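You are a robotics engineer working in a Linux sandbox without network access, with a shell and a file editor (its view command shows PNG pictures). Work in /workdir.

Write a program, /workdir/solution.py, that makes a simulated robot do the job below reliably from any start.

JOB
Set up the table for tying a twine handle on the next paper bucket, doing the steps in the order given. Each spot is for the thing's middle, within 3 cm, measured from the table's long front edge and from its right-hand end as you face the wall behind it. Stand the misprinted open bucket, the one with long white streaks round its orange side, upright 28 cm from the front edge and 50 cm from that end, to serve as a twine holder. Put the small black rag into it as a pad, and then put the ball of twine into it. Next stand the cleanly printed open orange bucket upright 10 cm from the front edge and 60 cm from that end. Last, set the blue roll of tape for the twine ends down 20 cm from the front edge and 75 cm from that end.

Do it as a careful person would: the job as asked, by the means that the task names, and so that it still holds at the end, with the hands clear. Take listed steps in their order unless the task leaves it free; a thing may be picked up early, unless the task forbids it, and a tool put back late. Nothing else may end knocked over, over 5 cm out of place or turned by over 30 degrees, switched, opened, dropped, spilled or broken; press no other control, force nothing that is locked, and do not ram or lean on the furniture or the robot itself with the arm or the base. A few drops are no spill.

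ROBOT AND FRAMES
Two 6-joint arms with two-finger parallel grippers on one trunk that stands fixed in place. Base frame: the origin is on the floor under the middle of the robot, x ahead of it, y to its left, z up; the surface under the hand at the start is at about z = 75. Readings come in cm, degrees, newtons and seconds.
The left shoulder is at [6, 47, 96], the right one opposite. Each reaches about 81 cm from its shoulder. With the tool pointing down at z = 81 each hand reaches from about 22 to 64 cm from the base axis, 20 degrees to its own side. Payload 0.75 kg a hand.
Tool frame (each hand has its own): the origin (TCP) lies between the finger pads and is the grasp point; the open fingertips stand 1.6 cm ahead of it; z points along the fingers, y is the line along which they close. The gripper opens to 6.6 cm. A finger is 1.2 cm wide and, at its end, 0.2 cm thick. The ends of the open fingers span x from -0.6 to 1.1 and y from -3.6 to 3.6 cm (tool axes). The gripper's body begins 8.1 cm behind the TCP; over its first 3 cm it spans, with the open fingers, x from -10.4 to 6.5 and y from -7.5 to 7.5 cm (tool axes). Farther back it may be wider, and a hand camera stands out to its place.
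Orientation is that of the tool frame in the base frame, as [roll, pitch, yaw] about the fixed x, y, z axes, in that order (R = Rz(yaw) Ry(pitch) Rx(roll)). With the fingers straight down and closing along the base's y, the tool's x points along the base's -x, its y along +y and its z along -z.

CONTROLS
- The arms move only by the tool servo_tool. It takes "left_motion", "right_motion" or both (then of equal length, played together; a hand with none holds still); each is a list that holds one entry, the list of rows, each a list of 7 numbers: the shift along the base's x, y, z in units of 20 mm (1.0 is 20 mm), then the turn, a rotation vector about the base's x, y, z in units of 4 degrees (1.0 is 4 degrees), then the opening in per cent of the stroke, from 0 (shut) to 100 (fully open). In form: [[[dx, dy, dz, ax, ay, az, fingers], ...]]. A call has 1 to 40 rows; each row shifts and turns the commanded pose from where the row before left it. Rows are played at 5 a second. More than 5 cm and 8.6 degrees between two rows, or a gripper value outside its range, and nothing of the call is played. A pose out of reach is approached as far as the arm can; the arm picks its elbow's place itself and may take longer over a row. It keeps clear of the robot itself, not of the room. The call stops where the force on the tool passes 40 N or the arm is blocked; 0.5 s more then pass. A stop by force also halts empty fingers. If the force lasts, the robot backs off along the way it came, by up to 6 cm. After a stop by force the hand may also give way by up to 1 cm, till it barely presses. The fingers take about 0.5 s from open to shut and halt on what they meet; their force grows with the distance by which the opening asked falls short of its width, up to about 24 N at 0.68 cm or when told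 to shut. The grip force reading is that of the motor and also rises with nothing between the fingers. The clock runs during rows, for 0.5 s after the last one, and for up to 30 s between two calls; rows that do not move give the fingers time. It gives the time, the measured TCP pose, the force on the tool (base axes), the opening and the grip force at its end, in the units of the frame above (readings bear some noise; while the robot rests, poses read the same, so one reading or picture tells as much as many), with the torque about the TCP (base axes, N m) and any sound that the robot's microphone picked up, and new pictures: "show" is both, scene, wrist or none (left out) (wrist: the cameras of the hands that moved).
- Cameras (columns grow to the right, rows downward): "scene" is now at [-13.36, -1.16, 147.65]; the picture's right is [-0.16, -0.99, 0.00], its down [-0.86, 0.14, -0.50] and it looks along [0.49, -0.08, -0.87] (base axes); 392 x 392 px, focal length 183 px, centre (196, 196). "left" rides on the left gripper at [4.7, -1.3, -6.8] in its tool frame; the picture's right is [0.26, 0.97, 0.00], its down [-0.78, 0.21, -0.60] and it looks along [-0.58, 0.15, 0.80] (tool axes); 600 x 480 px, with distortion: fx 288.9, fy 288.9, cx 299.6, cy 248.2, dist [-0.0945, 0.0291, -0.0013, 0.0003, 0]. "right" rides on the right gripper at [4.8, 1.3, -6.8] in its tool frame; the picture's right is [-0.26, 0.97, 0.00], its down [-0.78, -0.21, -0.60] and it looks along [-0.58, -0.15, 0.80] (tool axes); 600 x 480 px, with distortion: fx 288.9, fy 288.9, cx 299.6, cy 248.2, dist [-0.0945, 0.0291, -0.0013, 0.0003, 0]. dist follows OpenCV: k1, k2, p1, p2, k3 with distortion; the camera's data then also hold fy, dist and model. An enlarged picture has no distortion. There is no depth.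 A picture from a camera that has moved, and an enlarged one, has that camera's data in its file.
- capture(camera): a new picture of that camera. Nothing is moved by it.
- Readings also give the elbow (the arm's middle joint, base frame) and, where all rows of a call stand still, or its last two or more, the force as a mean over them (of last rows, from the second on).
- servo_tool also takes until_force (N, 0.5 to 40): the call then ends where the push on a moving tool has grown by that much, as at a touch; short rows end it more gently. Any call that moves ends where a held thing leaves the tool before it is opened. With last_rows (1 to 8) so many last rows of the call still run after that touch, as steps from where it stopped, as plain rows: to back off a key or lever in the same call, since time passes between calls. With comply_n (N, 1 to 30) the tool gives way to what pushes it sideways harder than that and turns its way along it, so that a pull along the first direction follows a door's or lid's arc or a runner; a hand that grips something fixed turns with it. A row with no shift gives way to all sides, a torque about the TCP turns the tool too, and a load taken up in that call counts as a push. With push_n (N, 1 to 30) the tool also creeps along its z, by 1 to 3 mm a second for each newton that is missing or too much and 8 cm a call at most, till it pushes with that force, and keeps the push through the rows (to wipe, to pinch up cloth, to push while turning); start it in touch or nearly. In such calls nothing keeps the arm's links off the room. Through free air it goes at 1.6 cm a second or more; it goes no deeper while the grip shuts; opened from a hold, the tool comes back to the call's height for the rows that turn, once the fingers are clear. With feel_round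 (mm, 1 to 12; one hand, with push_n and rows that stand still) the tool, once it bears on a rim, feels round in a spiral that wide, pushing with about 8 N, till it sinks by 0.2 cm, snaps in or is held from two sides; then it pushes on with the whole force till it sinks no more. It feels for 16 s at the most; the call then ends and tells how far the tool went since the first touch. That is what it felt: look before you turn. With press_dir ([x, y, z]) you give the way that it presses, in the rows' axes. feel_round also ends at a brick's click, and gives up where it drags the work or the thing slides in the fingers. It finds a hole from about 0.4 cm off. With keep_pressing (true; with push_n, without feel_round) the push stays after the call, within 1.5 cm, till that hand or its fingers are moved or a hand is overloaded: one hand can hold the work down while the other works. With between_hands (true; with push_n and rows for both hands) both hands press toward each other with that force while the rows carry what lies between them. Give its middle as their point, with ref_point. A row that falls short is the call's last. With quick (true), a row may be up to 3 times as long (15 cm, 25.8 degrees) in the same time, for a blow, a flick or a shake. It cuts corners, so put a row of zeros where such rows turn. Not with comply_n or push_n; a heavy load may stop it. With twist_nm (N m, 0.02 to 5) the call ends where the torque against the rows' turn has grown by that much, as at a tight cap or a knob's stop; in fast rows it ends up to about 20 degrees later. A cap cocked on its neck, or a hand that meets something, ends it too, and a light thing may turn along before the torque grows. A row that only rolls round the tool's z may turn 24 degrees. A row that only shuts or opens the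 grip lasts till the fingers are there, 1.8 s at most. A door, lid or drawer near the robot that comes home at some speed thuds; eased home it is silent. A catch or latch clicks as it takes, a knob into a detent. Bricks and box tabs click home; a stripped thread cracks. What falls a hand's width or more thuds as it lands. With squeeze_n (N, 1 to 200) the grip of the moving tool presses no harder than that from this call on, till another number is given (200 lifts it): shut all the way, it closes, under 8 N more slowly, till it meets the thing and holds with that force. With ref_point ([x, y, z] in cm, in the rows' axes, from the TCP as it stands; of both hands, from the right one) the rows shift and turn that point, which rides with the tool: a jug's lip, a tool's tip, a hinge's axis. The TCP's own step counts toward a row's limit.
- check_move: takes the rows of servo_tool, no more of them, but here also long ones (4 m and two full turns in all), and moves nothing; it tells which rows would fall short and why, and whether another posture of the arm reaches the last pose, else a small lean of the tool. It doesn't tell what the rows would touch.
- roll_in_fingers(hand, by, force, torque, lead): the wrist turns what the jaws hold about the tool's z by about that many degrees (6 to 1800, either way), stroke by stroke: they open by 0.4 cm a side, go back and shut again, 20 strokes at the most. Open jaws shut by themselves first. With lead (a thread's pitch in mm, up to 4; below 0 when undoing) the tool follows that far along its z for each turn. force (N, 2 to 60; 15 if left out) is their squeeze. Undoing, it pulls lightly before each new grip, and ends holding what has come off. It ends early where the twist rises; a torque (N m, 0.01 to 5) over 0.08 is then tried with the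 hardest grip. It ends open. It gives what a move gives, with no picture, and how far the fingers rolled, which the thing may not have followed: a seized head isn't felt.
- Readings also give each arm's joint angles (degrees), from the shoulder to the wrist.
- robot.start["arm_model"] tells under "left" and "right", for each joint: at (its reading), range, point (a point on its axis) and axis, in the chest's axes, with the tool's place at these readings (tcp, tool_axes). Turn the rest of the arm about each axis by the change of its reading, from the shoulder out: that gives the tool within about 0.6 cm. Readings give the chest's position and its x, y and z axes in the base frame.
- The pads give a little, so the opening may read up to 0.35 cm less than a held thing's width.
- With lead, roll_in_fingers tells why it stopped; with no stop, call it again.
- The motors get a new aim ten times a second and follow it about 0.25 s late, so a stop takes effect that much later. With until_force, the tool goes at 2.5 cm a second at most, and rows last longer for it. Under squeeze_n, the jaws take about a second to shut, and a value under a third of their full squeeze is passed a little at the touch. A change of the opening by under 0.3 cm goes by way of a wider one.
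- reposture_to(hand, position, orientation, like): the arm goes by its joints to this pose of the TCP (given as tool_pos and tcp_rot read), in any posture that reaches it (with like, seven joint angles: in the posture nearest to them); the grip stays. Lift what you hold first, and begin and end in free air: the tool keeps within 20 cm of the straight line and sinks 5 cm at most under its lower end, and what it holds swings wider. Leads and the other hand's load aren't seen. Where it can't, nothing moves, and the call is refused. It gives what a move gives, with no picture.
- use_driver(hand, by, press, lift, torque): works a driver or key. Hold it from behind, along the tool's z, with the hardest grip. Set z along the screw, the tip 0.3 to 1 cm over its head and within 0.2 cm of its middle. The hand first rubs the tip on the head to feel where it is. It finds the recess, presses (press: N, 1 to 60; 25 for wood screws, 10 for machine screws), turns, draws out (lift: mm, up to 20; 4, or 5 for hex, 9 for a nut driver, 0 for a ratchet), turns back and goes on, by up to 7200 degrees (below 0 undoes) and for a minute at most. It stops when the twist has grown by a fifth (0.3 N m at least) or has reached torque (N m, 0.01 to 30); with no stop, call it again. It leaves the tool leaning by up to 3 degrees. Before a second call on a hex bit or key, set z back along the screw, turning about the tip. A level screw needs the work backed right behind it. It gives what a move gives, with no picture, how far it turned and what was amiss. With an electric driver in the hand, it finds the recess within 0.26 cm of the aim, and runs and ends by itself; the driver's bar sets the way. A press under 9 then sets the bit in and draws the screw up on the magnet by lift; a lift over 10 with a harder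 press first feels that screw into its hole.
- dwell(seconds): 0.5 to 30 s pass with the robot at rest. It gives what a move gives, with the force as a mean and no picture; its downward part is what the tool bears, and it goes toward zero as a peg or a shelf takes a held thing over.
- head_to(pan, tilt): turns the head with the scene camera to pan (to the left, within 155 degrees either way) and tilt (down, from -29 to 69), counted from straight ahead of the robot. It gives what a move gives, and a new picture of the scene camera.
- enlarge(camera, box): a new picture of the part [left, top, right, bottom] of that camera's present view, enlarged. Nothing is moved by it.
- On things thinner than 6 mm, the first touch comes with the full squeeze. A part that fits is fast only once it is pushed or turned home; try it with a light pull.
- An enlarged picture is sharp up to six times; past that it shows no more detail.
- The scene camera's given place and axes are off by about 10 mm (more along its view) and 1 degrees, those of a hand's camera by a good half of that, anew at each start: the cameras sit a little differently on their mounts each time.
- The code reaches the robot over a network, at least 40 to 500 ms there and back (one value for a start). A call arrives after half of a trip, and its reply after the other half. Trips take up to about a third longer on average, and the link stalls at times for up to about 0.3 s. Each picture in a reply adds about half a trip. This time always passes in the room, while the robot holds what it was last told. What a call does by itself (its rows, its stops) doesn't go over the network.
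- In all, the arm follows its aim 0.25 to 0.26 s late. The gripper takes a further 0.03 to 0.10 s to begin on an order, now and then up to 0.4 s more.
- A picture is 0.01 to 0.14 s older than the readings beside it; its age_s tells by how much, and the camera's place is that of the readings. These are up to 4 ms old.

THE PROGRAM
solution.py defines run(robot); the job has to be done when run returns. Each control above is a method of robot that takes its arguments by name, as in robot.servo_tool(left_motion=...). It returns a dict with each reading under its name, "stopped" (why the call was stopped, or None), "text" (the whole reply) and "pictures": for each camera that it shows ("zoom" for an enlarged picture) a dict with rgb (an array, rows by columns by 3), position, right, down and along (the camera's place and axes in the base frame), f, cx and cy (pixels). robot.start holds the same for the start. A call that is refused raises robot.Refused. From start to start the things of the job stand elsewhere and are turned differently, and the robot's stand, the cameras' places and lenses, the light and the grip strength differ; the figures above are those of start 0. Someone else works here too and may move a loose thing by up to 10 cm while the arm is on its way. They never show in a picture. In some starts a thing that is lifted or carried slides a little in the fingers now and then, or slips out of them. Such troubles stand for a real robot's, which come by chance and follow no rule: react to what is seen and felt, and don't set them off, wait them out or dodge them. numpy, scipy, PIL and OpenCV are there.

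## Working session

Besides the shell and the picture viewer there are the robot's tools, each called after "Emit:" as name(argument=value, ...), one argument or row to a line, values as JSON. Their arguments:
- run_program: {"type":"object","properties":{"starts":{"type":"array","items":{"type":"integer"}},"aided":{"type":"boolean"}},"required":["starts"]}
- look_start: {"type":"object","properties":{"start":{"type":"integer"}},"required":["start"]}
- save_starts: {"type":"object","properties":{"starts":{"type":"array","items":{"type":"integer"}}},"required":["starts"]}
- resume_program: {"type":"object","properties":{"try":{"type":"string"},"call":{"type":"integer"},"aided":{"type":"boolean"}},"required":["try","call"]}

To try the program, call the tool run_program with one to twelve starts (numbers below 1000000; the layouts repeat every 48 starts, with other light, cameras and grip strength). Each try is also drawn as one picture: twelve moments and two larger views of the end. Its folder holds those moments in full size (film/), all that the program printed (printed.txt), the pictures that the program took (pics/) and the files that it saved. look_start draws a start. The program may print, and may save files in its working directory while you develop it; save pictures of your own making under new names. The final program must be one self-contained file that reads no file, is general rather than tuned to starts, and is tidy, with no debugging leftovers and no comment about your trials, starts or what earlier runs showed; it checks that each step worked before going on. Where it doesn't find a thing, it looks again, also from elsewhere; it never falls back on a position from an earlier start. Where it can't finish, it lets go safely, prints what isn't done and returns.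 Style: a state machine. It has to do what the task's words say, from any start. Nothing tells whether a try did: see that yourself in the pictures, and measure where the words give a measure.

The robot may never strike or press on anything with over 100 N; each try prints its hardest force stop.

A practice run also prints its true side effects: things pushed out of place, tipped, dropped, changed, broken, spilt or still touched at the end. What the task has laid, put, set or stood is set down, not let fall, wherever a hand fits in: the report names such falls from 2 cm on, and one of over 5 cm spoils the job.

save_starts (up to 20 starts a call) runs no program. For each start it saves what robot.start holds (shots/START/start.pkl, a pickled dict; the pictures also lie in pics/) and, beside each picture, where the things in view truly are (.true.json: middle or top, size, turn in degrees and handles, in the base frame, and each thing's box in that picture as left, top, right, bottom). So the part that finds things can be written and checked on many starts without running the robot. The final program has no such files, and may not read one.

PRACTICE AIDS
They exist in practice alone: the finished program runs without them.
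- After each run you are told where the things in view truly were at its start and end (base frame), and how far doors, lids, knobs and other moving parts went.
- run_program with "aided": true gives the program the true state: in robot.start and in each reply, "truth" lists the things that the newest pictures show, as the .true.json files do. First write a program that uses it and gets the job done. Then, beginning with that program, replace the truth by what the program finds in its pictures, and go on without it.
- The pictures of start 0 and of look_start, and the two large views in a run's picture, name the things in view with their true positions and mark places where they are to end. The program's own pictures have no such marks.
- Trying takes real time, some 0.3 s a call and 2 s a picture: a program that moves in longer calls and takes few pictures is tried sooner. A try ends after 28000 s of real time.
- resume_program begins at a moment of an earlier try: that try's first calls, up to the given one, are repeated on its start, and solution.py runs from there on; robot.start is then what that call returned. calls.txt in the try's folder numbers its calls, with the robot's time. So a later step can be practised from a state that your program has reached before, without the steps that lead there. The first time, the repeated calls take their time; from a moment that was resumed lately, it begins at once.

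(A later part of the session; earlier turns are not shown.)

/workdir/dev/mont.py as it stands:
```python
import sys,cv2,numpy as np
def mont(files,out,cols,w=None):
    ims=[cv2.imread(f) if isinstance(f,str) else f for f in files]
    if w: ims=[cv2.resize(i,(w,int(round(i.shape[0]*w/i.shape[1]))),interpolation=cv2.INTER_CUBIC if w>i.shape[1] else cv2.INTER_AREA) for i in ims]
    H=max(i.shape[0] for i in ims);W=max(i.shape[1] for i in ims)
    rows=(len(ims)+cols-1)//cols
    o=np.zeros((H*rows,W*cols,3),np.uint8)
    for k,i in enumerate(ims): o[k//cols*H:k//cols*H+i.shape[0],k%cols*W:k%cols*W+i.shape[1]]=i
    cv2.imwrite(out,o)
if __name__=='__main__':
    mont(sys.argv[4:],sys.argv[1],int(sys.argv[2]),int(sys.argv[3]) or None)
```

View /workdir/dev/m1.png

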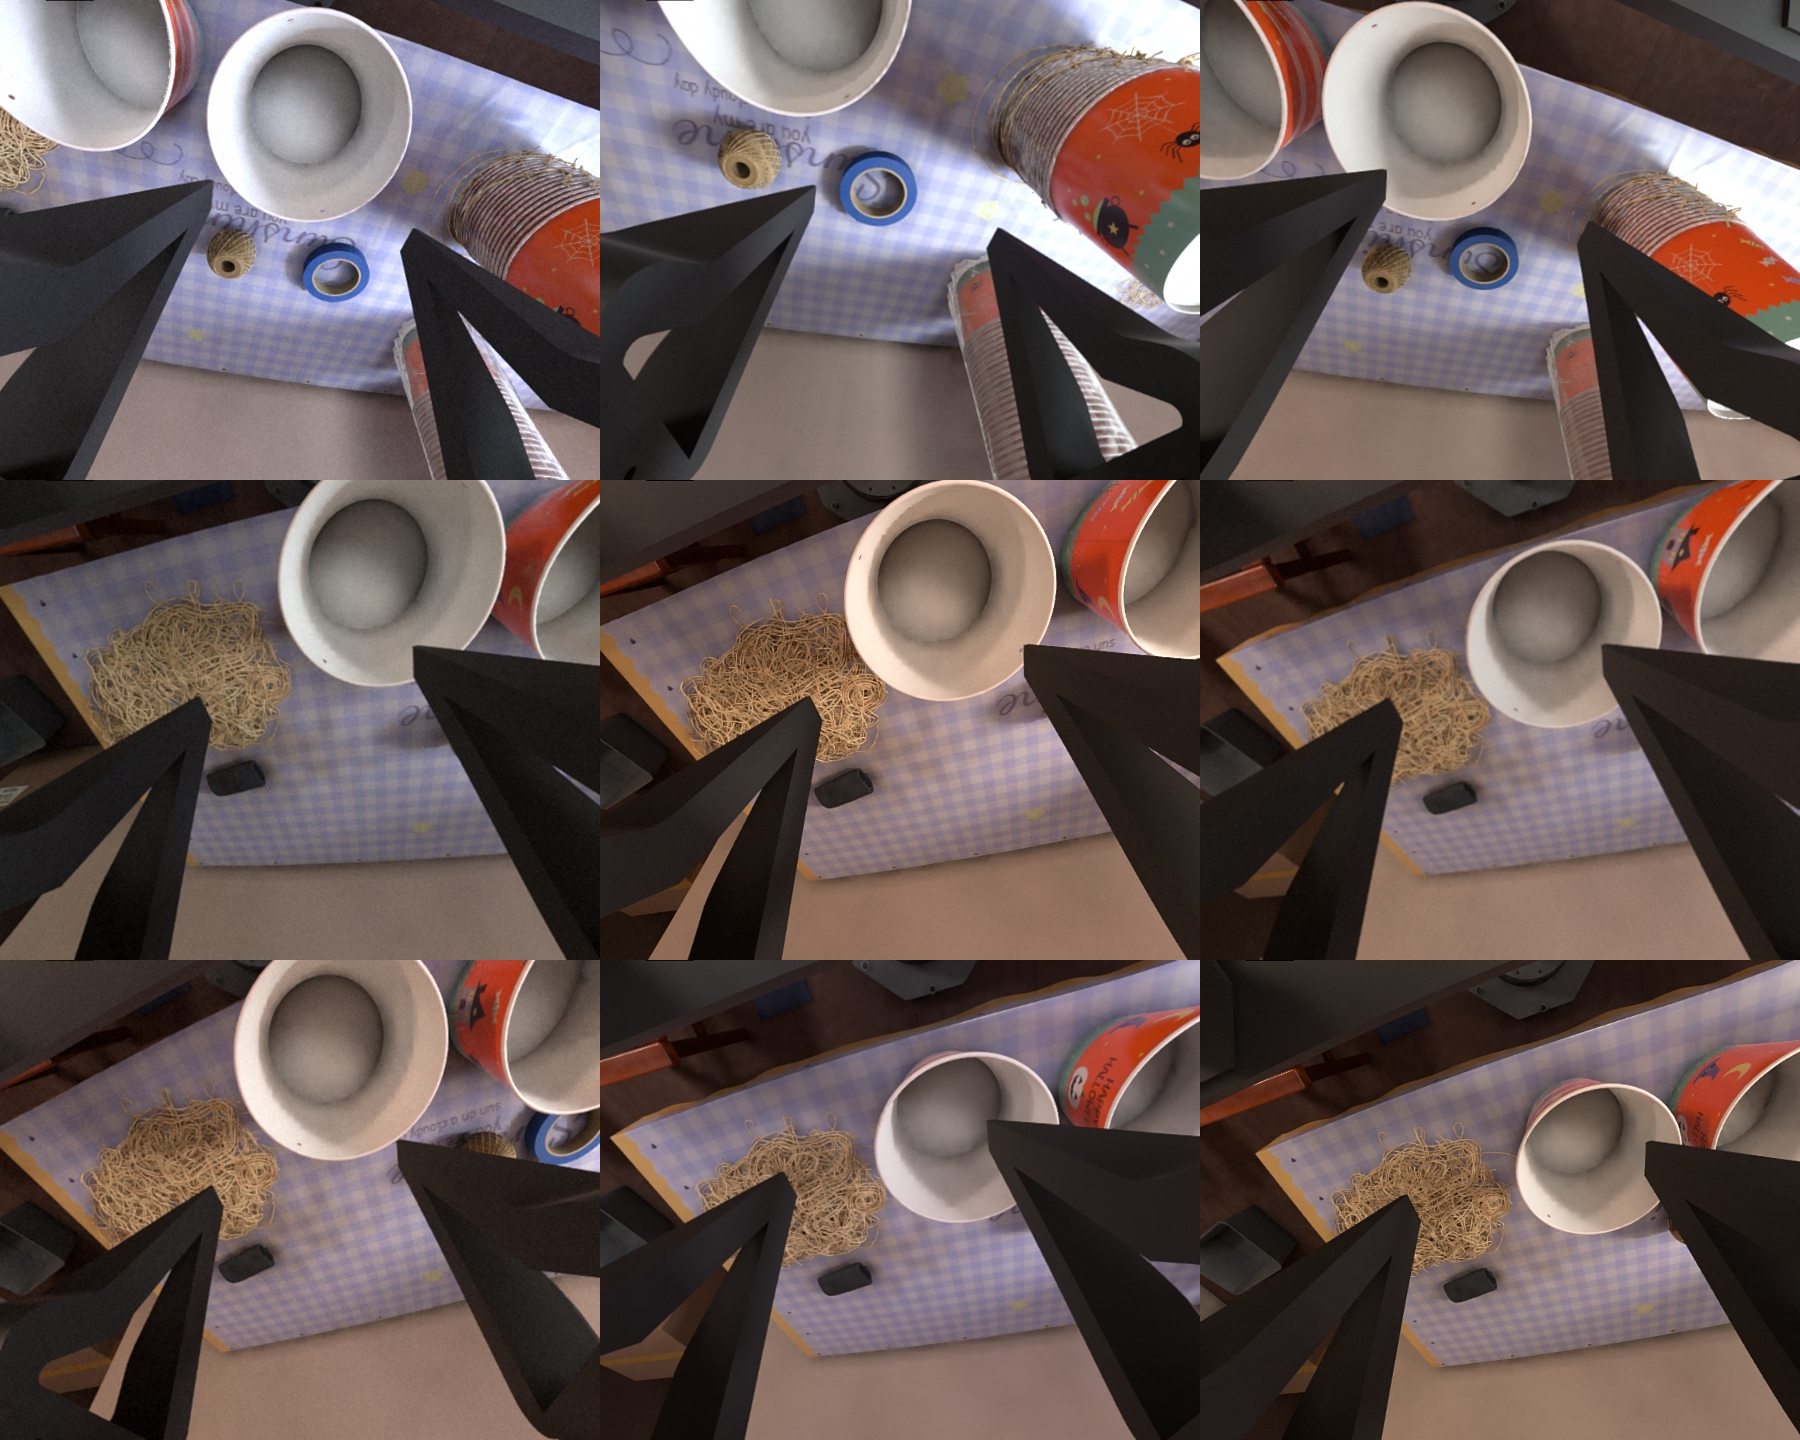

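View /workdir/dev/m2.png

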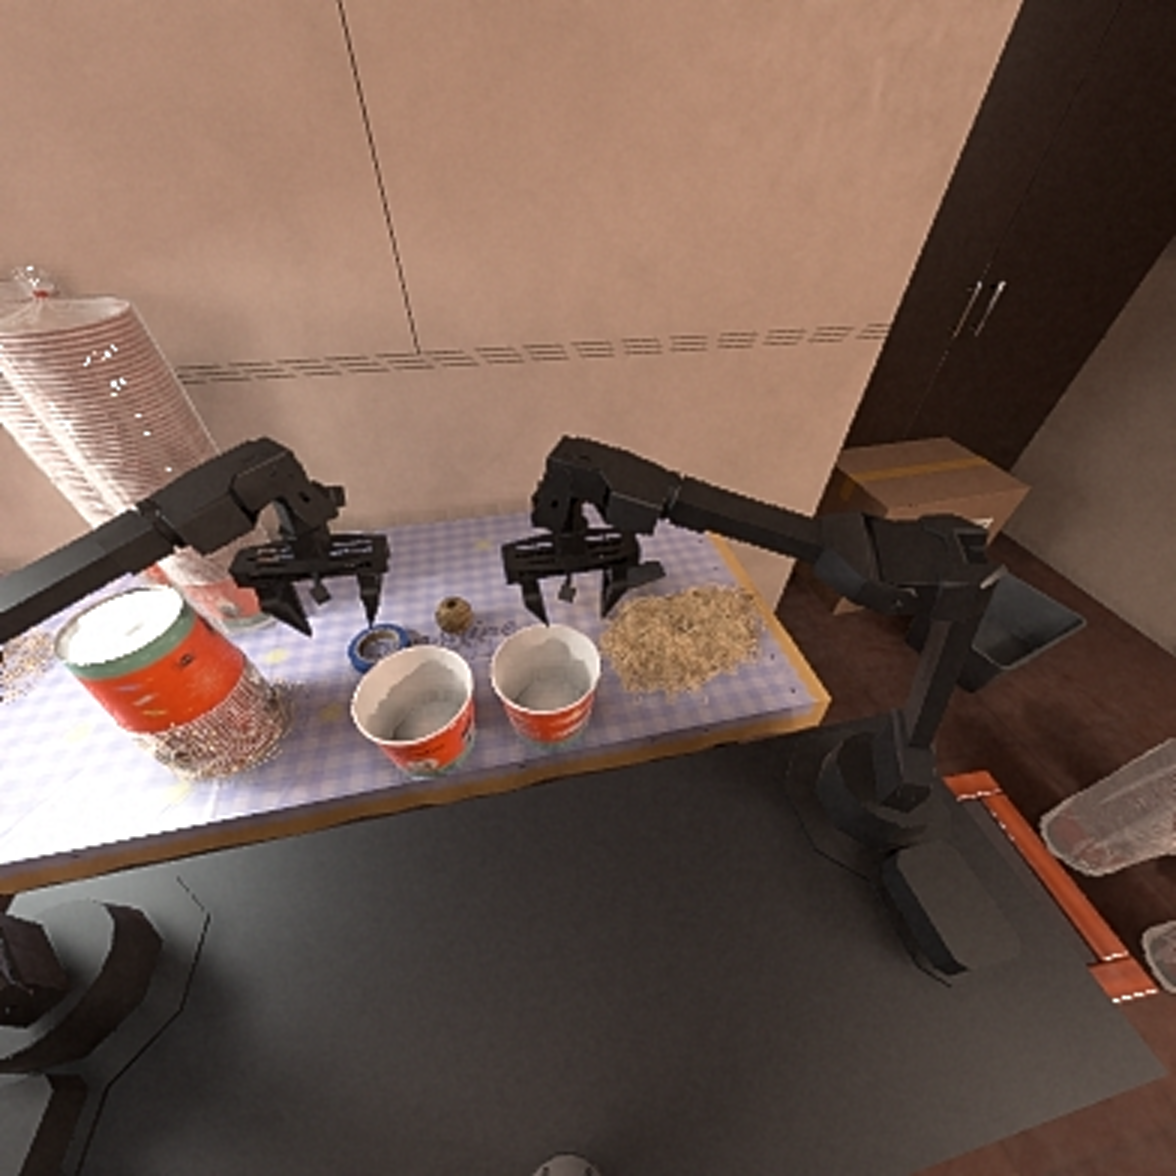

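```bash
cd /workdir; cat > dev/common.py <<'E'
import json,pickle,glob,sys,os
import numpy as np, cv2
from scipy.spatial.transform import Rotation as Rot
sys.path.insert(0,'/workdir/dev')
from mont import mont
def loadpic(path):
    p=json.load(open(path[:-4]+'.json')); p['rgb']=cv2.imread(path)[:,:,::-1].copy()
    for k in ['position','right','down','along','dist']:
        if k in p: p[k]=np.array(p[k],float)
    return p
def proj(p,X,R=None,C=None):
    if R is None: R=np.array([p['right'],p['down'],p['along']])
    if C is None: C=p['position']
    c=(np.asarray(X,float)-C)@R.T
    x=c[...,0]/c[...,2];y=c[...,1]/c[...,2]
    if 'dist' in p:
        k1,k2,p1,p2,k3=p['dist']; r2=x*x+y*y; s=1+k1*r2+k2*r2*r2+k3*r2**3
        x,y=x*s+2*p1*x*y+p2*(r2+2*x*x), y*s+p1*(r2+2*y*y)+2*p2*x*y
    return np.stack([p['cx']+p['f']*x,p['cy']+p.get('fy',p['f'])*y],-1)
def ortho(p,z,x0,x1,y0,y1,s,R=None,C=None):
    xs=np.arange(x1,x0,-1/s);ys=np.arange(y1,y0,-1/s)
    X,Y=np.meshgrid(xs,ys,indexing='ij')
    uv=proj(p,np.stack([X,Y,np.full_like(X,z)],-1),R,C).astype(np.float32)
    return cv2.remap(p['rgb'],uv[...,0],uv[...,1],cv2.INTER_LINEAR)
def circ(c,r,z,n=60):
    a=np.linspace(0,2*np.pi,n,endpoint=False); return np.stack([c[0]+r*np.cos(a),c[1]+r*np.sin(a),np.full(n,z)],-1)
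def truth0(i):
    T={}
    for c in ['scene','left','right']:
        for t in json.load(open(f'/workdir/shots/{i}/pics/000_{c}.true.json'))['things']: T.setdefault(t['name'],t)
    return T
def drawtruth(p,T,k=1,R=None,C=None):
    im=cv2.resize(p['rgb'][:,:,::-1].copy(),None,fx=k,fy=k,interpolation=cv2.INTER_CUBIC)
    def pts(X,col):
        for u in proj(p,X,R,C):
            if np.all(np.abs(u)<5000): cv2.circle(im,(int((u[0]+.5)*k),int((u[1]+.5)*k)),1,col,-1)
    for n in ['misprinted bucket','blank bucket']:
        if n in T: pts(circ(T[n]['centre'],8.7,T[n]['foot_top_z'][1]),(0,255,0))
    if 'masking tape' in T: pts(circ(T['masking tape']['centre'],5.6,T['masking tape']['foot_top_z'][1]),(0,255,0))
    if 'ball of twine' in T: pts(circ(T['ball of twine']['centre'],3.7,T['ball of twine']['centre'][2],24),(0,255,0));pts(circ(T['ball of twine']['centre'],1,T['ball of twine']['foot_top_z'][1],12),(0,0,255))
    if 'work table' in T:
        c=T['work table']['centre'];x0=c[0]-36.05;y0=c[1]-119.6
        pts(np.array([[x0,y0+t,75] for t in np.arange(0,100,2)]+[[x0+t,y0,75] for t in np.arange(0,72,2)]+[[x0+72.1,y0+t,75] for t in np.arange(0,100,2)]),(0,255,255))
    return im
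E
cat > dev/t1.py <<'E'
from common import *
ims=[]
for i in [0,3,8]:
    T=truth0(i)
    for c in ['left','right','scene']:
        p=loadpic(f'/workdir/shots/{i}/pics/000_{c}.png')
        im=drawtruth(p,T,1 if c!='scene' else 2)
        if c=='scene': im=im[150:630,100:700]
        ims.append(im)
mont(ims,'/workdir/dev/m1.png',3)
E
cd dev; python3 t1.py
```

```text
(no output)
```

View /workdir/dev/m1.png

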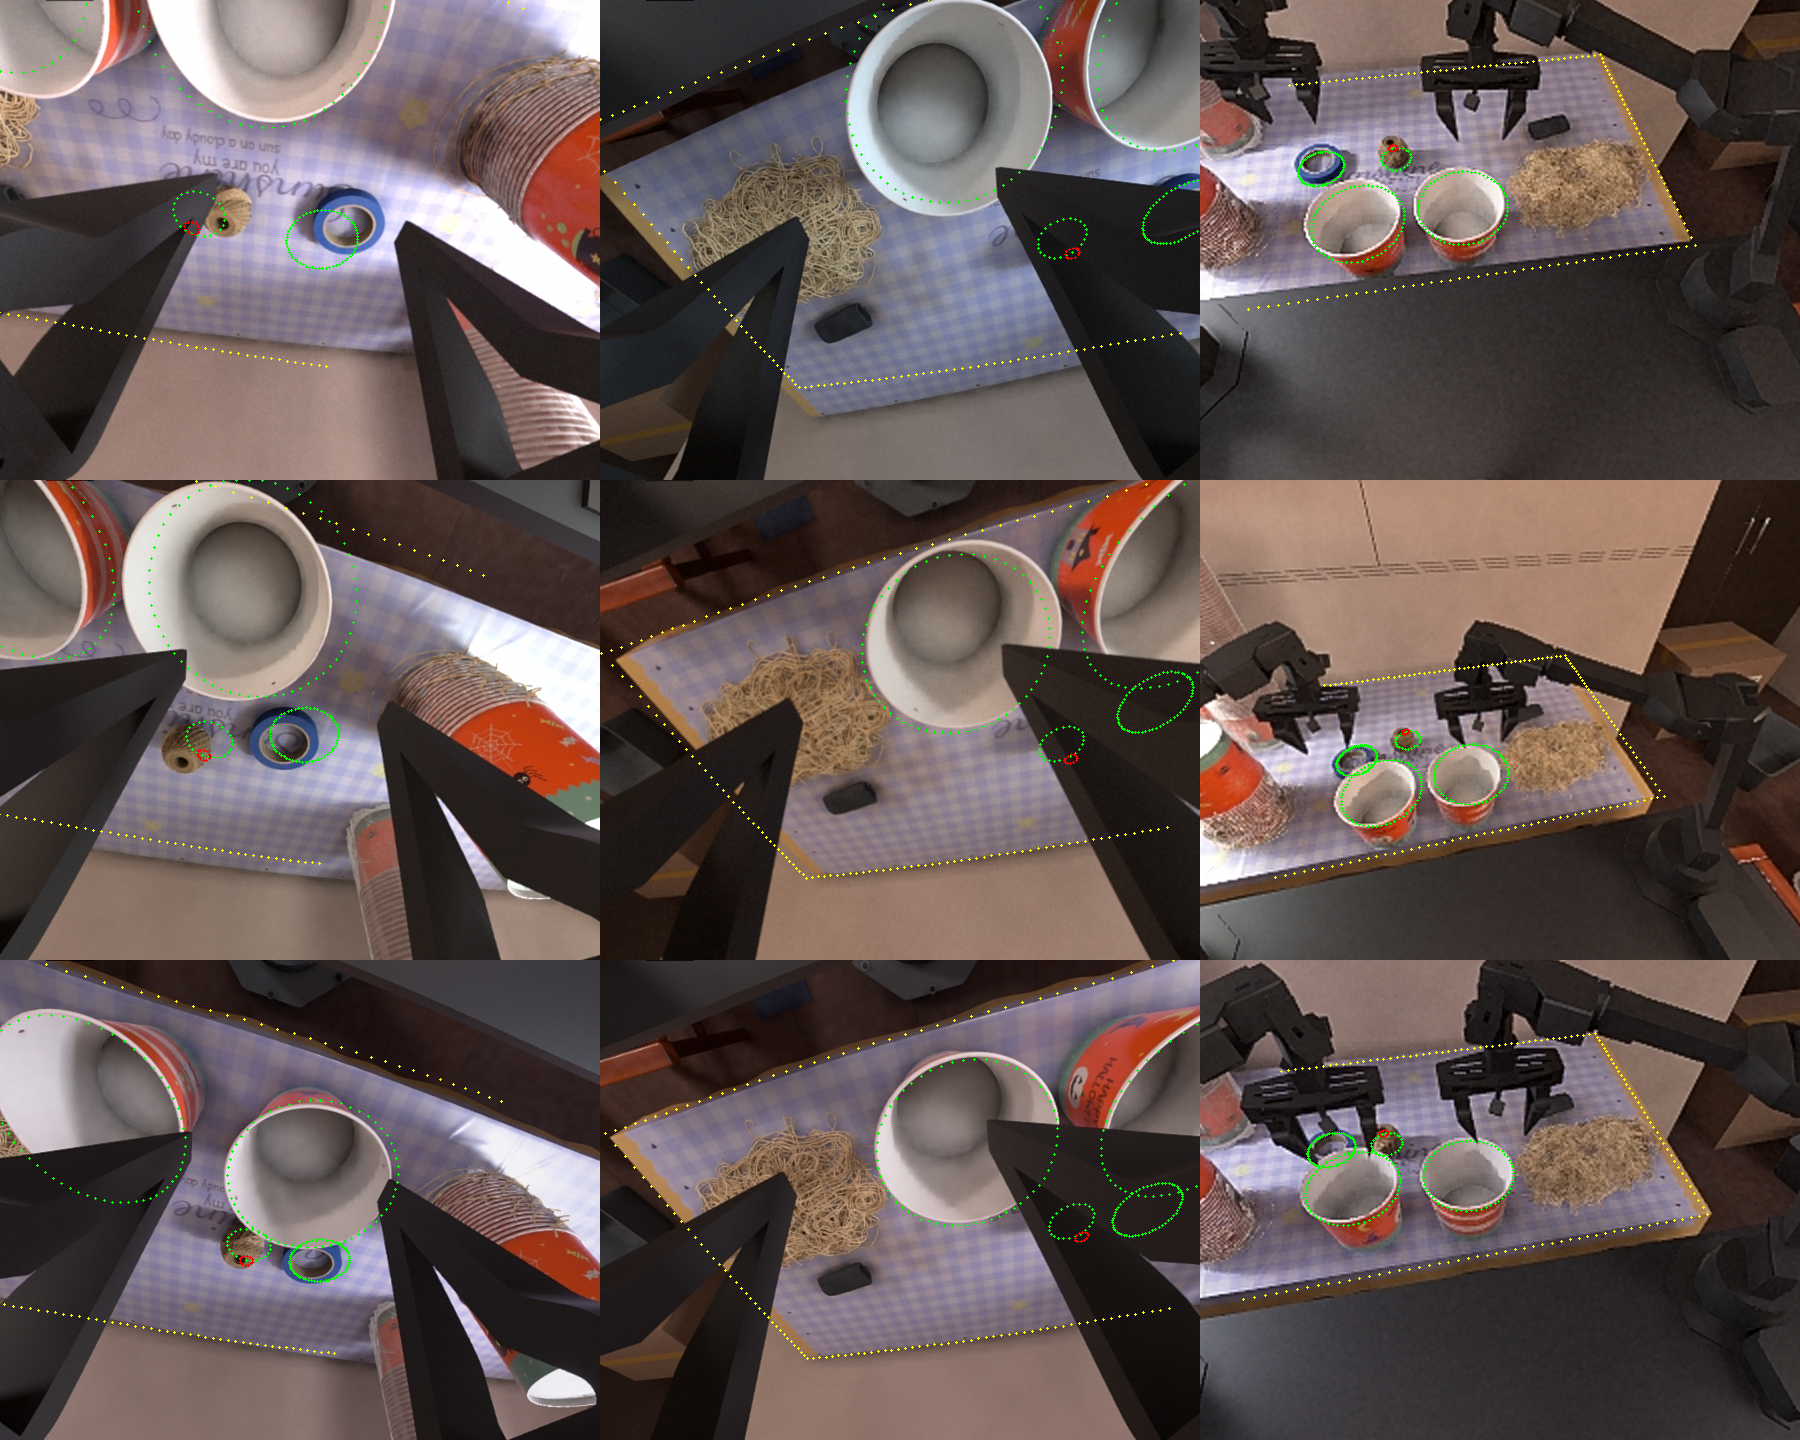

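```bash
cd /workdir; cat > dev/explib.py <<'E'
import numpy as np, cv2, pickle, time
from scipy.spatial.transform import Rotation as Rot
DOWN=np.diag([-1.,1,-1])
def Rz(a): return Rot.from_euler('z',a,degrees=True).as_matrix()
def Rv(v): return Rot.from_rotvec(v,degrees=True).as_matrix()
class X:
    def __init__(s,robot):
        s.r=robot; s.last=robot.start; s.grip={'left':100,'right':100}; s.log=[robot.start]
        s.cmd={h:s.pose(h) for h in ('left','right')}
        s.truth={}
        s.note(robot.start)
    def note(s,r):
        t=r.get('truth')
        if t:
            if isinstance(t,dict): t=t.get('things',t)
            for k in t: s.truth[k['name']]=k
    def pose(s,h): return np.array(s.last[h+'_tool_pos']),Rot.from_euler('xyz',s.last[h+'_tcp_rot'],degrees=True).as_matrix()
    def call(s,name,**k):
        r=getattr(s.r,name)(**k); s.log.append(r); s.note(r)
        if 'left_tool_pos' in r: s.last=r
        return r
    def move(s,h,p=None,R=None,grip=None,speed=2.5,hold=1,**k):
        p0,R0=s.cmd[h]
        p=p0 if p is None else np.array(p,float); R=R0 if R is None else R
        if grip is not None: s.grip[h]=grip
        w=Rot.from_matrix(R@R0.T).as_rotvec(degrees=True)
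        n=int(max(1,np.ceil(np.linalg.norm(p-p0)/speed),np.ceil(np.linalg.norm(w)/6)))
        rows=[[*map(float,(p-p0)/n/2),*map(float,w/n/4),s.grip[h]]]*n+[[0]*6+[s.grip[h]]]*hold
        for i in range(0,len(rows),40):
            r=s.call('servo_tool',**{h+'_motion':[rows[i:i+40]]},**k)
        s.cmd[h]=(p,R)
        pm,Rm=s.pose(h)
        print(len(s.log)-1,h,'cmd',p.round(2),'err',(pm-p).round(2),Rot.from_matrix(Rm@R.T).as_rotvec(degrees=True).round(1),'F',r[h+'_force'],'w',r[h+'_gripper_width'],r[h+'_grasp_force'],'j',r[h+'_joint angles'],r['stopped'],'t',r['time_s'])
        return r
    def save(s): pickle.dump(s.log,open('log.pkl','wb'))
SH={'left':np.array([6,47,96.]),'right':np.array([6,-47,96.])}
def tilted(h,p,tilt,yaw):
    d=np.array(p)[:2]-SH[h][:2]; d/=np.linalg.norm(d)
    return Rv(np.array([d[1],-d[0],0])*tilt)@Rz(yaw)@DOWN
E
cat > dev/e1.py <<'E'
def run(robot):
    x=X(robot)
    print(robot.start.get('truth'))
    import os; print(os.getcwd(), os.listdir('.'))
    r=x.call('enlarge',camera='scene',box=[90,90,310,260]); print(r['text']); print({k:(v if k!='rgb' else v.shape) for k,v in r['pictures']['zoom'].items()})
    r=x.call('enlarge',camera='scene',box=[130,140,210,220]);print({k:(v if k!='rgb' else v.shape) for k,v in r['pictures']['zoom'].items()})
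    r=x.call('capture',camera='left'); print(r['text'])
    T=x.truth
    b=np.array(T['ball of twine']['centre']); g=np.array(T['rag']['centre']); t=np.array(T['masking tape']['centre'])
    r=x.move('right',[30,-30,108],DOWN,show='wrist'); print(r['text'])
    r=x.move('right',show='wrist')
    r=x.move('right',[30,-45,100],DOWN,show='wrist')
    p=g+[-8,0,18]; x.move('right',p,tilted('right',p,10,0),show='wrist')
    p=g+[-3,0,8]; x.move('right',p,tilted('right',p,20,0),show='wrist')
    r=x.call('enlarge',camera='right',box=[150,100,450,340]);print({k:(v if k!='rgb' else v.shape) for k,v in r['pictures']['zoom'].items()})
    x.move('right',grip=0,hold=3,show='wrist')
    x.move('right',grip=50,hold=3,show='wrist')
    x.move('right',[40,-35,105],DOWN,grip=100,show='wrist')
    p=b+[-3,3,22]; x.move('left',p,tilted('left',p,10,-30),show='both')
    p=b+[-1,1,12]; x.move('left',p,tilted('left',p,10,-30),show='wrist')
    p=b+[0,0,8]; x.move('left',p,tilted('left',p,10,-30),show='wrist')
    r=x.call('enlarge',camera='left',box=[150,100,450,340])
    p=b+[0,0,25]; x.move('left',p,tilted('left',p,10,-30),show='wrist')
    p=t+[0,0,25]; x.move('left',p,DOWN,show='wrist')
    x.move('left',[30,30,115],DOWN,show='both')
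    x.call('head_to',pan=0,tilt=52)
    r=x.call('enlarge',camera='scene',box=[120,120,300,260])
    r=x.call('check_move',right_motion=[[[10,10,-8,0,0,0,100]]]); print(r['text'])
    x.save()
E
cat dev/explib.py dev/e1.py > solution.py
```

```text
(no output)
```

Emit:
run_program(
  starts=[0],
  aided=true,
)

```text
start 0: the program ran to its end; ended at 39 s after 22 calls; force stops 0; side effects: none; picture: runs/004_start0/film.png
truly, at the start (base frame, cm): misprinted bucket middle [29.0, -2.0, 82.2], turned -90.0 degrees; work table middle [56.4, 66.4, 37.5], turned -90.0 degrees; rag middle [60.3, -28.0, 76.3], its own corners [[58.6, -23.7, 76.4], [61.0, -33.3, 76.4], [60.5, -32.7, 75.3], [58.1, -23.0, 75.3]], 33% lying open; ball of twine middle [53.9, 12.7, 78.6], turned 126.0 degrees; blank bucket middle [28.5, 18.1, 82.2], turned 7.0 degrees; masking tape middle [54.7, 31.6, 76.2], turned 104.0 degrees; finished bucket middle [37.0, 52.9, 96.1], turned 60.0 degrees; finished bucket middle [37.0, 52.9, 95.2], turned 50.0 degrees; finished bucket middle [37.0, 52.9, 94.3], turned 70.0 degrees; finished bucket middle [37.0, 52.9, 93.5], turned 40.0 degrees; finished bucket middle [37.0, 52.9, 92.6], turned 80.0 degrees; finished bucket middle [37.0, 52.9, 91.7], turned 60.0 degrees; finished bucket middle [37.0, 52.9, 90.8], turned 30.0 degrees; twine length middle [35.1, -16.6, 75.1]; finished bucket middle [37.0, 52.9, 90.0], turned 70.0 degrees; finished bucket middle [37.0, 52.9, 89.1], turned 50.0 degrees
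truly, at the end (base frame, cm): misprinted bucket middle [29.0, -2.0, 82.2], turned -90.0 degrees; work table middle [56.4, 66.4, 37.5], turned -90.0 degrees; rag middle [60.3, -28.0, 76.3], its own corners [[58.6, -23.7, 76.4], [61.0, -33.3, 76.4], [60.5, -32.7, 75.3], [58.1, -23.0, 75.3]], 33% lying open; ball of twine middle [53.9, 12.7, 78.6], turned 126.0 degrees; blank bucket middle [28.5, 18.1, 82.2], turned 7.0 degrees; masking tape middle [54.7, 31.6, 76.2], turned 104.0 degrees; twine length middle [42.2, -37.2, 77.0]; twine length middle [39.8, -34.6, 76.6]; twine length middle [35.6, -33.6, 76.9]; twine length middle [35.8, -34.1, 76.9]; twine length middle [44.0, -36.5, 76.9]; twine length middle [37.6, -40.1, 77.1]; twine length middle [44.4, -36.6, 76.9]; twine length middle [45.8, -37.8, 77.3]; twine length middle [41.8, -35.9, 76.5]; twine length middle [44.2, -37.5, 76.9]
 108.] err [0.13 0.06 0.06] [ 0.   0.8 -0.2] F [10.7, 9.0, 8.0] w 6.59 0.1 j [35.0, -11.5, 0.0, 98.7, 0.5, 93.5, 35.2] None t 5.3
6 right cmd [ 30. -45. 100.] err [-0.03 -0.02  0.34] [ 0.8  1.  -0.1] F [14.2, 2.1, 6.9] w 6.59 0.0 j [4.0, -20.7, 0.0, 122.0, 0.9, 79.7, 4.0] None t 7.7
7 right cmd [ 52.3 -28.   94.3] err [-0.39 -0.2   0.15] [ 0.8  0.3 -0.1] F [-18.0, -7.6, -3.7] w 6.59 0.0 j [21.9, 22.6, 0.0, 81.4, 1.0, 66.1, 21.6] None t 11.2
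8 right cmd [ 57.3 -28.   84.3] err [-0.13 -0.03  0.6 ] [ 1.  -0.3  0.5] F [5.1, 1.6, 6.1] w 6.59 0.1 j [19.9, 32.7, 0.0, 86.0, 1.8, 40.7, 18.4] None t 13.3
{'position': array([ 50.47, -27.6 ,  89.9 ]), 'right': array([0.2142, 0.953 , 0.2146]), 'down': array([ 0.5448, -0.2989,  0.7835]), 'along': array([ 0.8107, -0.0509, -0.5832]), 'f': 552.6, 'cx': 299.3, 'cy': 296.3, 'age_s': 0.034, 'rgb': (479, 600, 3)}
10 right cmd [ 57.3 -28.   84.3] err [-0.16 -0.09  0.42] [ 0.9 -0.2  0.7] F [3.3, 2.1, 5.2] w 0.0 18.8 j [19.9, 32.9, 0.0, 86.1, 1.8, 40.6, 18.1] None t 15.7
11 right cmd [ 57.3 -28.   84.3] err [-0.19 -0.09  0.34] [ 0.9 -0.1  0.5] F [2.3, 0.5, 5.6] w 3.29 0.1 j [19.9, 32.9, 0.0, 86.2, 1.8, 40.6, 18.3] None t 17.6
12 right cmd [ 40. -35. 105.] err [-0.1   0.02 -0.52] [ 0.5  1.6 -0. ] F [-1.8, -1.2, -9.6] w 6.59 0.1 j [19.0, 1.0, 0.0, 91.8, 1.0, 88.6, 18.9] None t 21.1
13 left cmd [ 50.9  15.7 100.6] err [-0.39  0.1   0.06] [-0.   0.7  0.3] F [-19.1, 12.0, -5.3] w 6.59 0.1 j [34.9, 32.6, 0.0, 53.0, 0.3, 85.0, 5.2] None t 23.8
14 left cmd [52.9 13.7 90.6] err [-0.08  0.21  0.45] [-0.5  0.1  0. ] F [0.8, 0.3, 4.7] w 6.59 0.1 j [35.1, 40.7, 0.0, 57.2, 0.5, 71.9, 5.0] None t 26.0
15 left cmd [53.9 12.7 86.6] err [-0.2   0.41 -0.12] [-0.   0.8 -0.1] F [-18.9, 13.9, 0.8] w 6.59 0.0 j [35.2, 46.6, 0.0, 55.2, 0.6, 68.9, 5.0] None t 27.5
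17 left cmd [ 53.9  12.7 103.6] err [-0.06  0.3  -2.84] [-0.2  0.7  0. ] F [0.5, 0.6, 1.5] w 6.59 0.0 j [35.2, 53.6, 0.0, 14.0, 0.6, 102.9, 5.4] None t 30.2
18 left cmd [ 54.7  31.6 101.2] err [-0.02 -0.1  -4.13] [ 0.2  1.6 -0.4] F [17.7, -5.6, -0.3] w 6.59 0.1 j [17.6, 33.9, 0.0, 57.2, 0.3, 90.6, 17.2] None t 32.9
19 left cmd [ 30.  30. 115.] err [ 0.41 -0.23 -2.51] [ 0.1  0.4 -0.1] F [11.0, -5.9, 4.7] w 6.59 0.1 j [35.1, -10.1, 0.0, 88.8, 0.2, 101.8, 35.0] None t 36.4
right hand would fall short: row 1 (row 1: the arm is stretched; short by 4.7 cm and 0.0 degrees; no clear posture reaches the last pose from here; it does with the tool turned by [21.0, -21.0, 0.0] degrees about the base axes)
```

```bash
cd /workdir/runs/004_start0; ls . pics film; cat calls.txt | cut -c1-200; cut -c1-600 printed.txt
```

```text
.:
calls.txt
film
film.png
log.pkl
pics
printed.txt
solution.py

film:
00_0s.png
01_5s.png
02_5s.png
03_11s.png
04_18s.png
05_24s.png
06_24s.png
07_30s.png
08_36s.png
09_38s.png
10_38s.png
11_39s.png

pics:
000_left.json
000_left.png
000_right.json
000_right.png
000_scene.json
000_scene.png
001_zoom.json
001_zoom.png
002_zoom.json
002_zoom.png
003_left.json
003_left.png
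004_right.json
004_right.png
005_right.json
005_right.png
007_right.json
007_right.png
008_right.json
008_right.png
010_right.json
010_right.png
011_zoom.json
011_zoom.png
012_right.json
012_right.png
013_right.json
013_right.png
015_right.json
015_right.png
016_left.json
016_left.png
016_scene.json
016_scene.png
017_left.json
017_left.png
018_left.json
018_left.png
019_zoom.json
019_zoom.png
020_left.json
020_left.png
022_left.json
022_left.png
023_left.json
023_left.png
023_scene.json
023_scene.png
024_scene.json
024_scene.png
025_zoom.json
025_zoom.png
1 0.2 s enlarge
2 0.5 s enlarge
3 0.9 s capture
4 4.0 s servo_tool
5 5.3 s servo_tool
6 7.7 s servo_tool
7 11.2 s servo_tool
8 13.3 s servo_tool
9 13.7 s enlarge
10 15.7 s servo_tool
11 17.6 s servo_tool
12 21.1 s servo_tool
13 23.8 s servo_tool
14 26.0 s servo_tool
15 27.5 s servo_tool
16 27.9 s enlarge
17 30.2 s servo_tool
18 32.9 s servo_tool
19 36.4 s servo_tool
20 37.9 s head_to
21 38.3 s enlarge
22 38.6 s check_move
[{'name': 'misprinted bucket', 'centre': [29.0, -2.0, 82.2], 'size': [17.4, 17.4, 14.4], 'yaw': -90.0, 'tilt': 0, 'foot_top_z': [75.0, 89.4]}, {'name': 'work table', 'centre': [56.4, 66.4, 37.5], 'size': [239.2, 72.1, 75.0], 'yaw': -90.0, 'tilt': 0, 'foot_top_z': [0.0, 75.0]}, {'name': 'rag', 'centre': [60.3, -28.0, 76.3], 'corners': [[63.9, -32.2, 75.7], [61.4, -22.8, 76.5], [56.2, -23.6, 75.9], [58.8, -33.8, 75.9]], 'top_z': 77.7, 'own_corners': [[58.6, -23.7, 76.4], [61.0, -33.3, 76.4], [60.5, -32.7, 75.3], [58.1, -23.0, 75.3]], 'lies_open': 0.33}, {'name': 'ball of twine', 'centre': [53.9,
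/workdir/runs/004_start0 ['.link', 'solution.py', 'printed.txt', 'pics']
1.78 times; it has an f, cx and cy of its own
{'position': array([-13.36,  -1.16, 147.65]), 'right': array([-0.1562, -0.9877,  0.    ]), 'down': array([-0.8552,  0.1353, -0.5003]), 'along': array([ 0.4942, -0.0782, -0.8658]), 'f': 326.5, 'cx': 188.9, 'cy': 233.4, 'age_s': 0.036, 'rgb': (392, 392, 3)}
{'position': array([-13.36,  -1.16, 147.65]), 'right': array([-0.1562, -0.9877,  0.    ]), 'down': array([-0.8552,  0.1353, -0.5003]), 'along': array([ 0.4942, -0.0782, -0.8658]), 'f': 898.0, 'cx': 323.4, 'cy': 274.4, 'age_s': 0.031, 'rgb': (392, 392, 3)}
taken
4 right cmd [ 30. -30. 108.] err [0.14 0.07 0.07] [ 0.   0.8 -0.2] F [11.4, 7.9, 8.1] w 6.59 0.1 j [35.0, -11.5, 0.0, 98.7, 0.4, 93.5, 35.2] None t 4.0
time_s: 4.0
left_tool_pos: [35.21, 22.65, 108.07]
left_tcp_rot: [179.6, -0.4, 179.9]
left_force: [-2.1, 2.5, -1.1]
left_wrist_torque: [-0.09, -0.02, -0.02]
left_gripper_width: 6.59
left_grasp_force: 0.1
left_joint angles: [39.8, 4.6, 0.0, 80.4, 0.0, 95.6, 39.7]
left_elbow: [12.39, 41.61, 125.4]
right_tool_pos: [30.14, -29.93, 108.07]
right_tcp_rot: [-180.0, -0.8, 179.8]
right_force: [11.4, 7.9, 8.1]
right_wrist_torque: [-0.34, 0.34, -0.03]
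right_gripper_width: 6.59
right_grasp_force: 0.1
right_joint angles: [35.0, -11.5, 0.0, 98.7, 0.4, 93.5, 35.2]
right_elbow: [5.89, -47.1, 126.6]
right joints allow a turn about the tool's z of: [140.0, -210.0]
chest position: [-0.01, 0.0, 95.99]
chest axes: [[1.0, 0.0, 0.0], [0.0, 1.0, 0.0], [0.0, 0.0, 1.0]]
head pan, tilt: [-9.0, 60.0]
5 right cmd [ 30. -30. 108.] err [0.13 0.06 0.06] [ 0.   0.8 -0.2] F [10.7, 9.0, 8.0] w 6.59 0.1 j [35.0, -11.5, 0.0, 98.7, 0.5, 93.5, 35.2] None t 5.3
6 right cmd [ 30. -45. 100.] err [-0.03 -0.02  0.34] [ 0.8  1.  -0.1] F [14.2, 2.1, 6.9] w 6.59 0.0 j [4.0, -20.7, 0.0, 122.0, 0.9, 79.7, 4.0] None t 7.7
7 right cmd [ 52.3 -28.   94.3] err [-0.39 -0.2   0.15] [ 0.8  0.3 -0.1] F [-18.0, -7.6, -3.7] w 6.59 0.0 j [21.9, 22.6, 0.0, 81.4, 1.0, 66.1, 21.6] None t 11.2
8 right cmd [ 57.3 -28.   84.3] err [-0.13 -0.03  0.6 ] [ 1.  -0.3  0.5] F [5.1, 1.6, 6.1] w 6.59 0.1 j [19.9, 32.7, 0.0, 86.0, 1.8, 40.7, 18.4] None t 13.3
{'position': array([ 50.47, -27.6 ,  89.9 ]), 'right': array([0.2142, 0.953 , 0.2146]), 'down': array([ 0.5448, -0.2989,  0.7835]), 'along': array([ 0.8107, -0.0509, -0.5832]), 'f': 552.6, 'cx': 299.3, 'cy': 296.3, 'age_s': 0.034, 'rgb': (479, 600, 3)}
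10 right cmd [ 57.3 -28.   84.3] err [-0.16 -0.09  0.42] [ 0.9 -0.2  0.7] F [3.3, 2.1, 5.2] w 0.0 18.8 j [19.9, 32.9, 0.0, 86.1, 1.8, 40.6, 18.1] None t 15.7
11 right cmd [ 57.3 -28.   84.3] err [-0.19 -0.09  0.34] [ 0.9 -0.1  0.5] F [2.3, 0.5, 5.6] w 3.29 0.1 j [19.9, 32.9, 0.0, 86.2, 1.8, 40.6, 18.3] None t 17.6
12 right cmd [ 40. -35. 105.] err [-0.1   0.02 -0.52] [ 0.5  1.6 -0. ] F [-1.8, -1.2, -9.6] w 6.59 0.1 j [19.0, 1.0, 0.0, 91.8, 1.0, 88.6, 18.9] None t 21.1
13 left cmd [ 50.9  15.7 100.6] err [-0.39  0.1   0.06] [-0.   0.7  0.3] F [-19.1, 12.0, -5.3] w 6.59 0.1 j [34.9, 32.6, 0.0, 53.0, 0.3, 85.0, 5.2] None t 23.8
14 left cmd [52.9 13.7 90.6] err [-0.08  0.21  0.45] [-0.5  0.1  0. ] F [0.8, 0.3, 4.7] w 6.59 0.1 j [35.1, 40.7, 0.0, 57.2, 0.5, 71.9, 5.0] None t 26.0
15 left cmd [53.9 12.7 86.6] err [-0.2   0.41 -0.12] [-0.   0.8 -0.1] F [-18.9, 13.9, 0.8] w 6.59 0.0 j [35.2, 46.6, 0.0, 55.2, 0.6, 68.9, 5.0] None t 27.5
17 left cmd [ 53.9  12.7 103.6] err [-0.06  0.3  -2.84] [-0.2  0.7  0. ] F [0.5, 0.6, 1.5] w 6.59 0.0 j [35.2, 53.6, 0.0, 14.0, 0.6, 102.9, 5.4] None t 30.2
18 left cmd [ 54.7  31.6 101.2] err [-0.02 -0.1  -4.13] [ 0.2  1.6 -0.4] F [17.7, -5.6, -0.3] w 6.59 0.1 j [17.6, 33.9, 0.0, 57.2, 0.3, 90.6, 17.2] None t 32.9
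19 left cmd [ 30.  30. 115.] err [ 0.41 -0.23 -2.51] [ 0.1  0.4 -0.1] F [11.0, -5.9, 4.7] w 6.59 0.1 j [35.1, -10.1, 0.0, 88.8, 0.2, 101.8, 35.0] None t 36.4
right hand would fall short: row 1 (row 1: the arm is stretched; short by 4.7 cm and 0.0 degrees; no clear posture reaches the last pose from here; it does with the tool turned by [21.0, -21.0, 0.0] degrees about the base axes)
```

View /workdir/runs/004_start0/film.png

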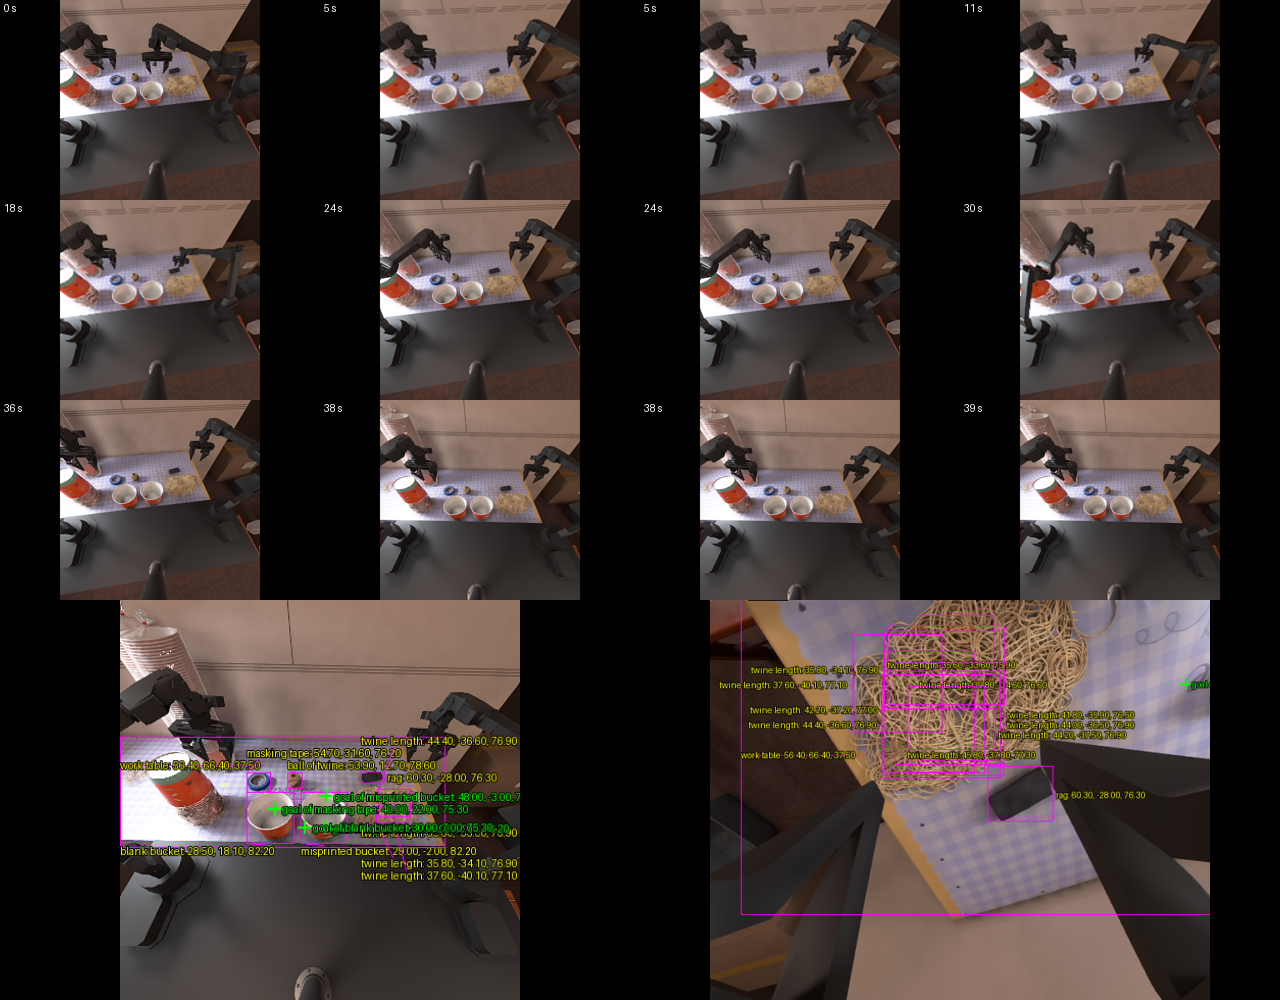

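```bash
cd /workdir/runs/004_start0/pics; python3 /workdir/dev/mont.py /workdir/dev/m1.png 3 600 001_zoom.png 002_zoom.png 025_zoom.png 004_right.png 007_right.png 008_right.png 010_right.png 011_zoom.png 012_right.png;  python3 /workdir/dev/mont.py /workdir/dev/m2.png 3 600 016_left.png 017_left.png 018_left.png 019_zoom.png 022_left.png 023_left.png
```

```text
(no output)
```

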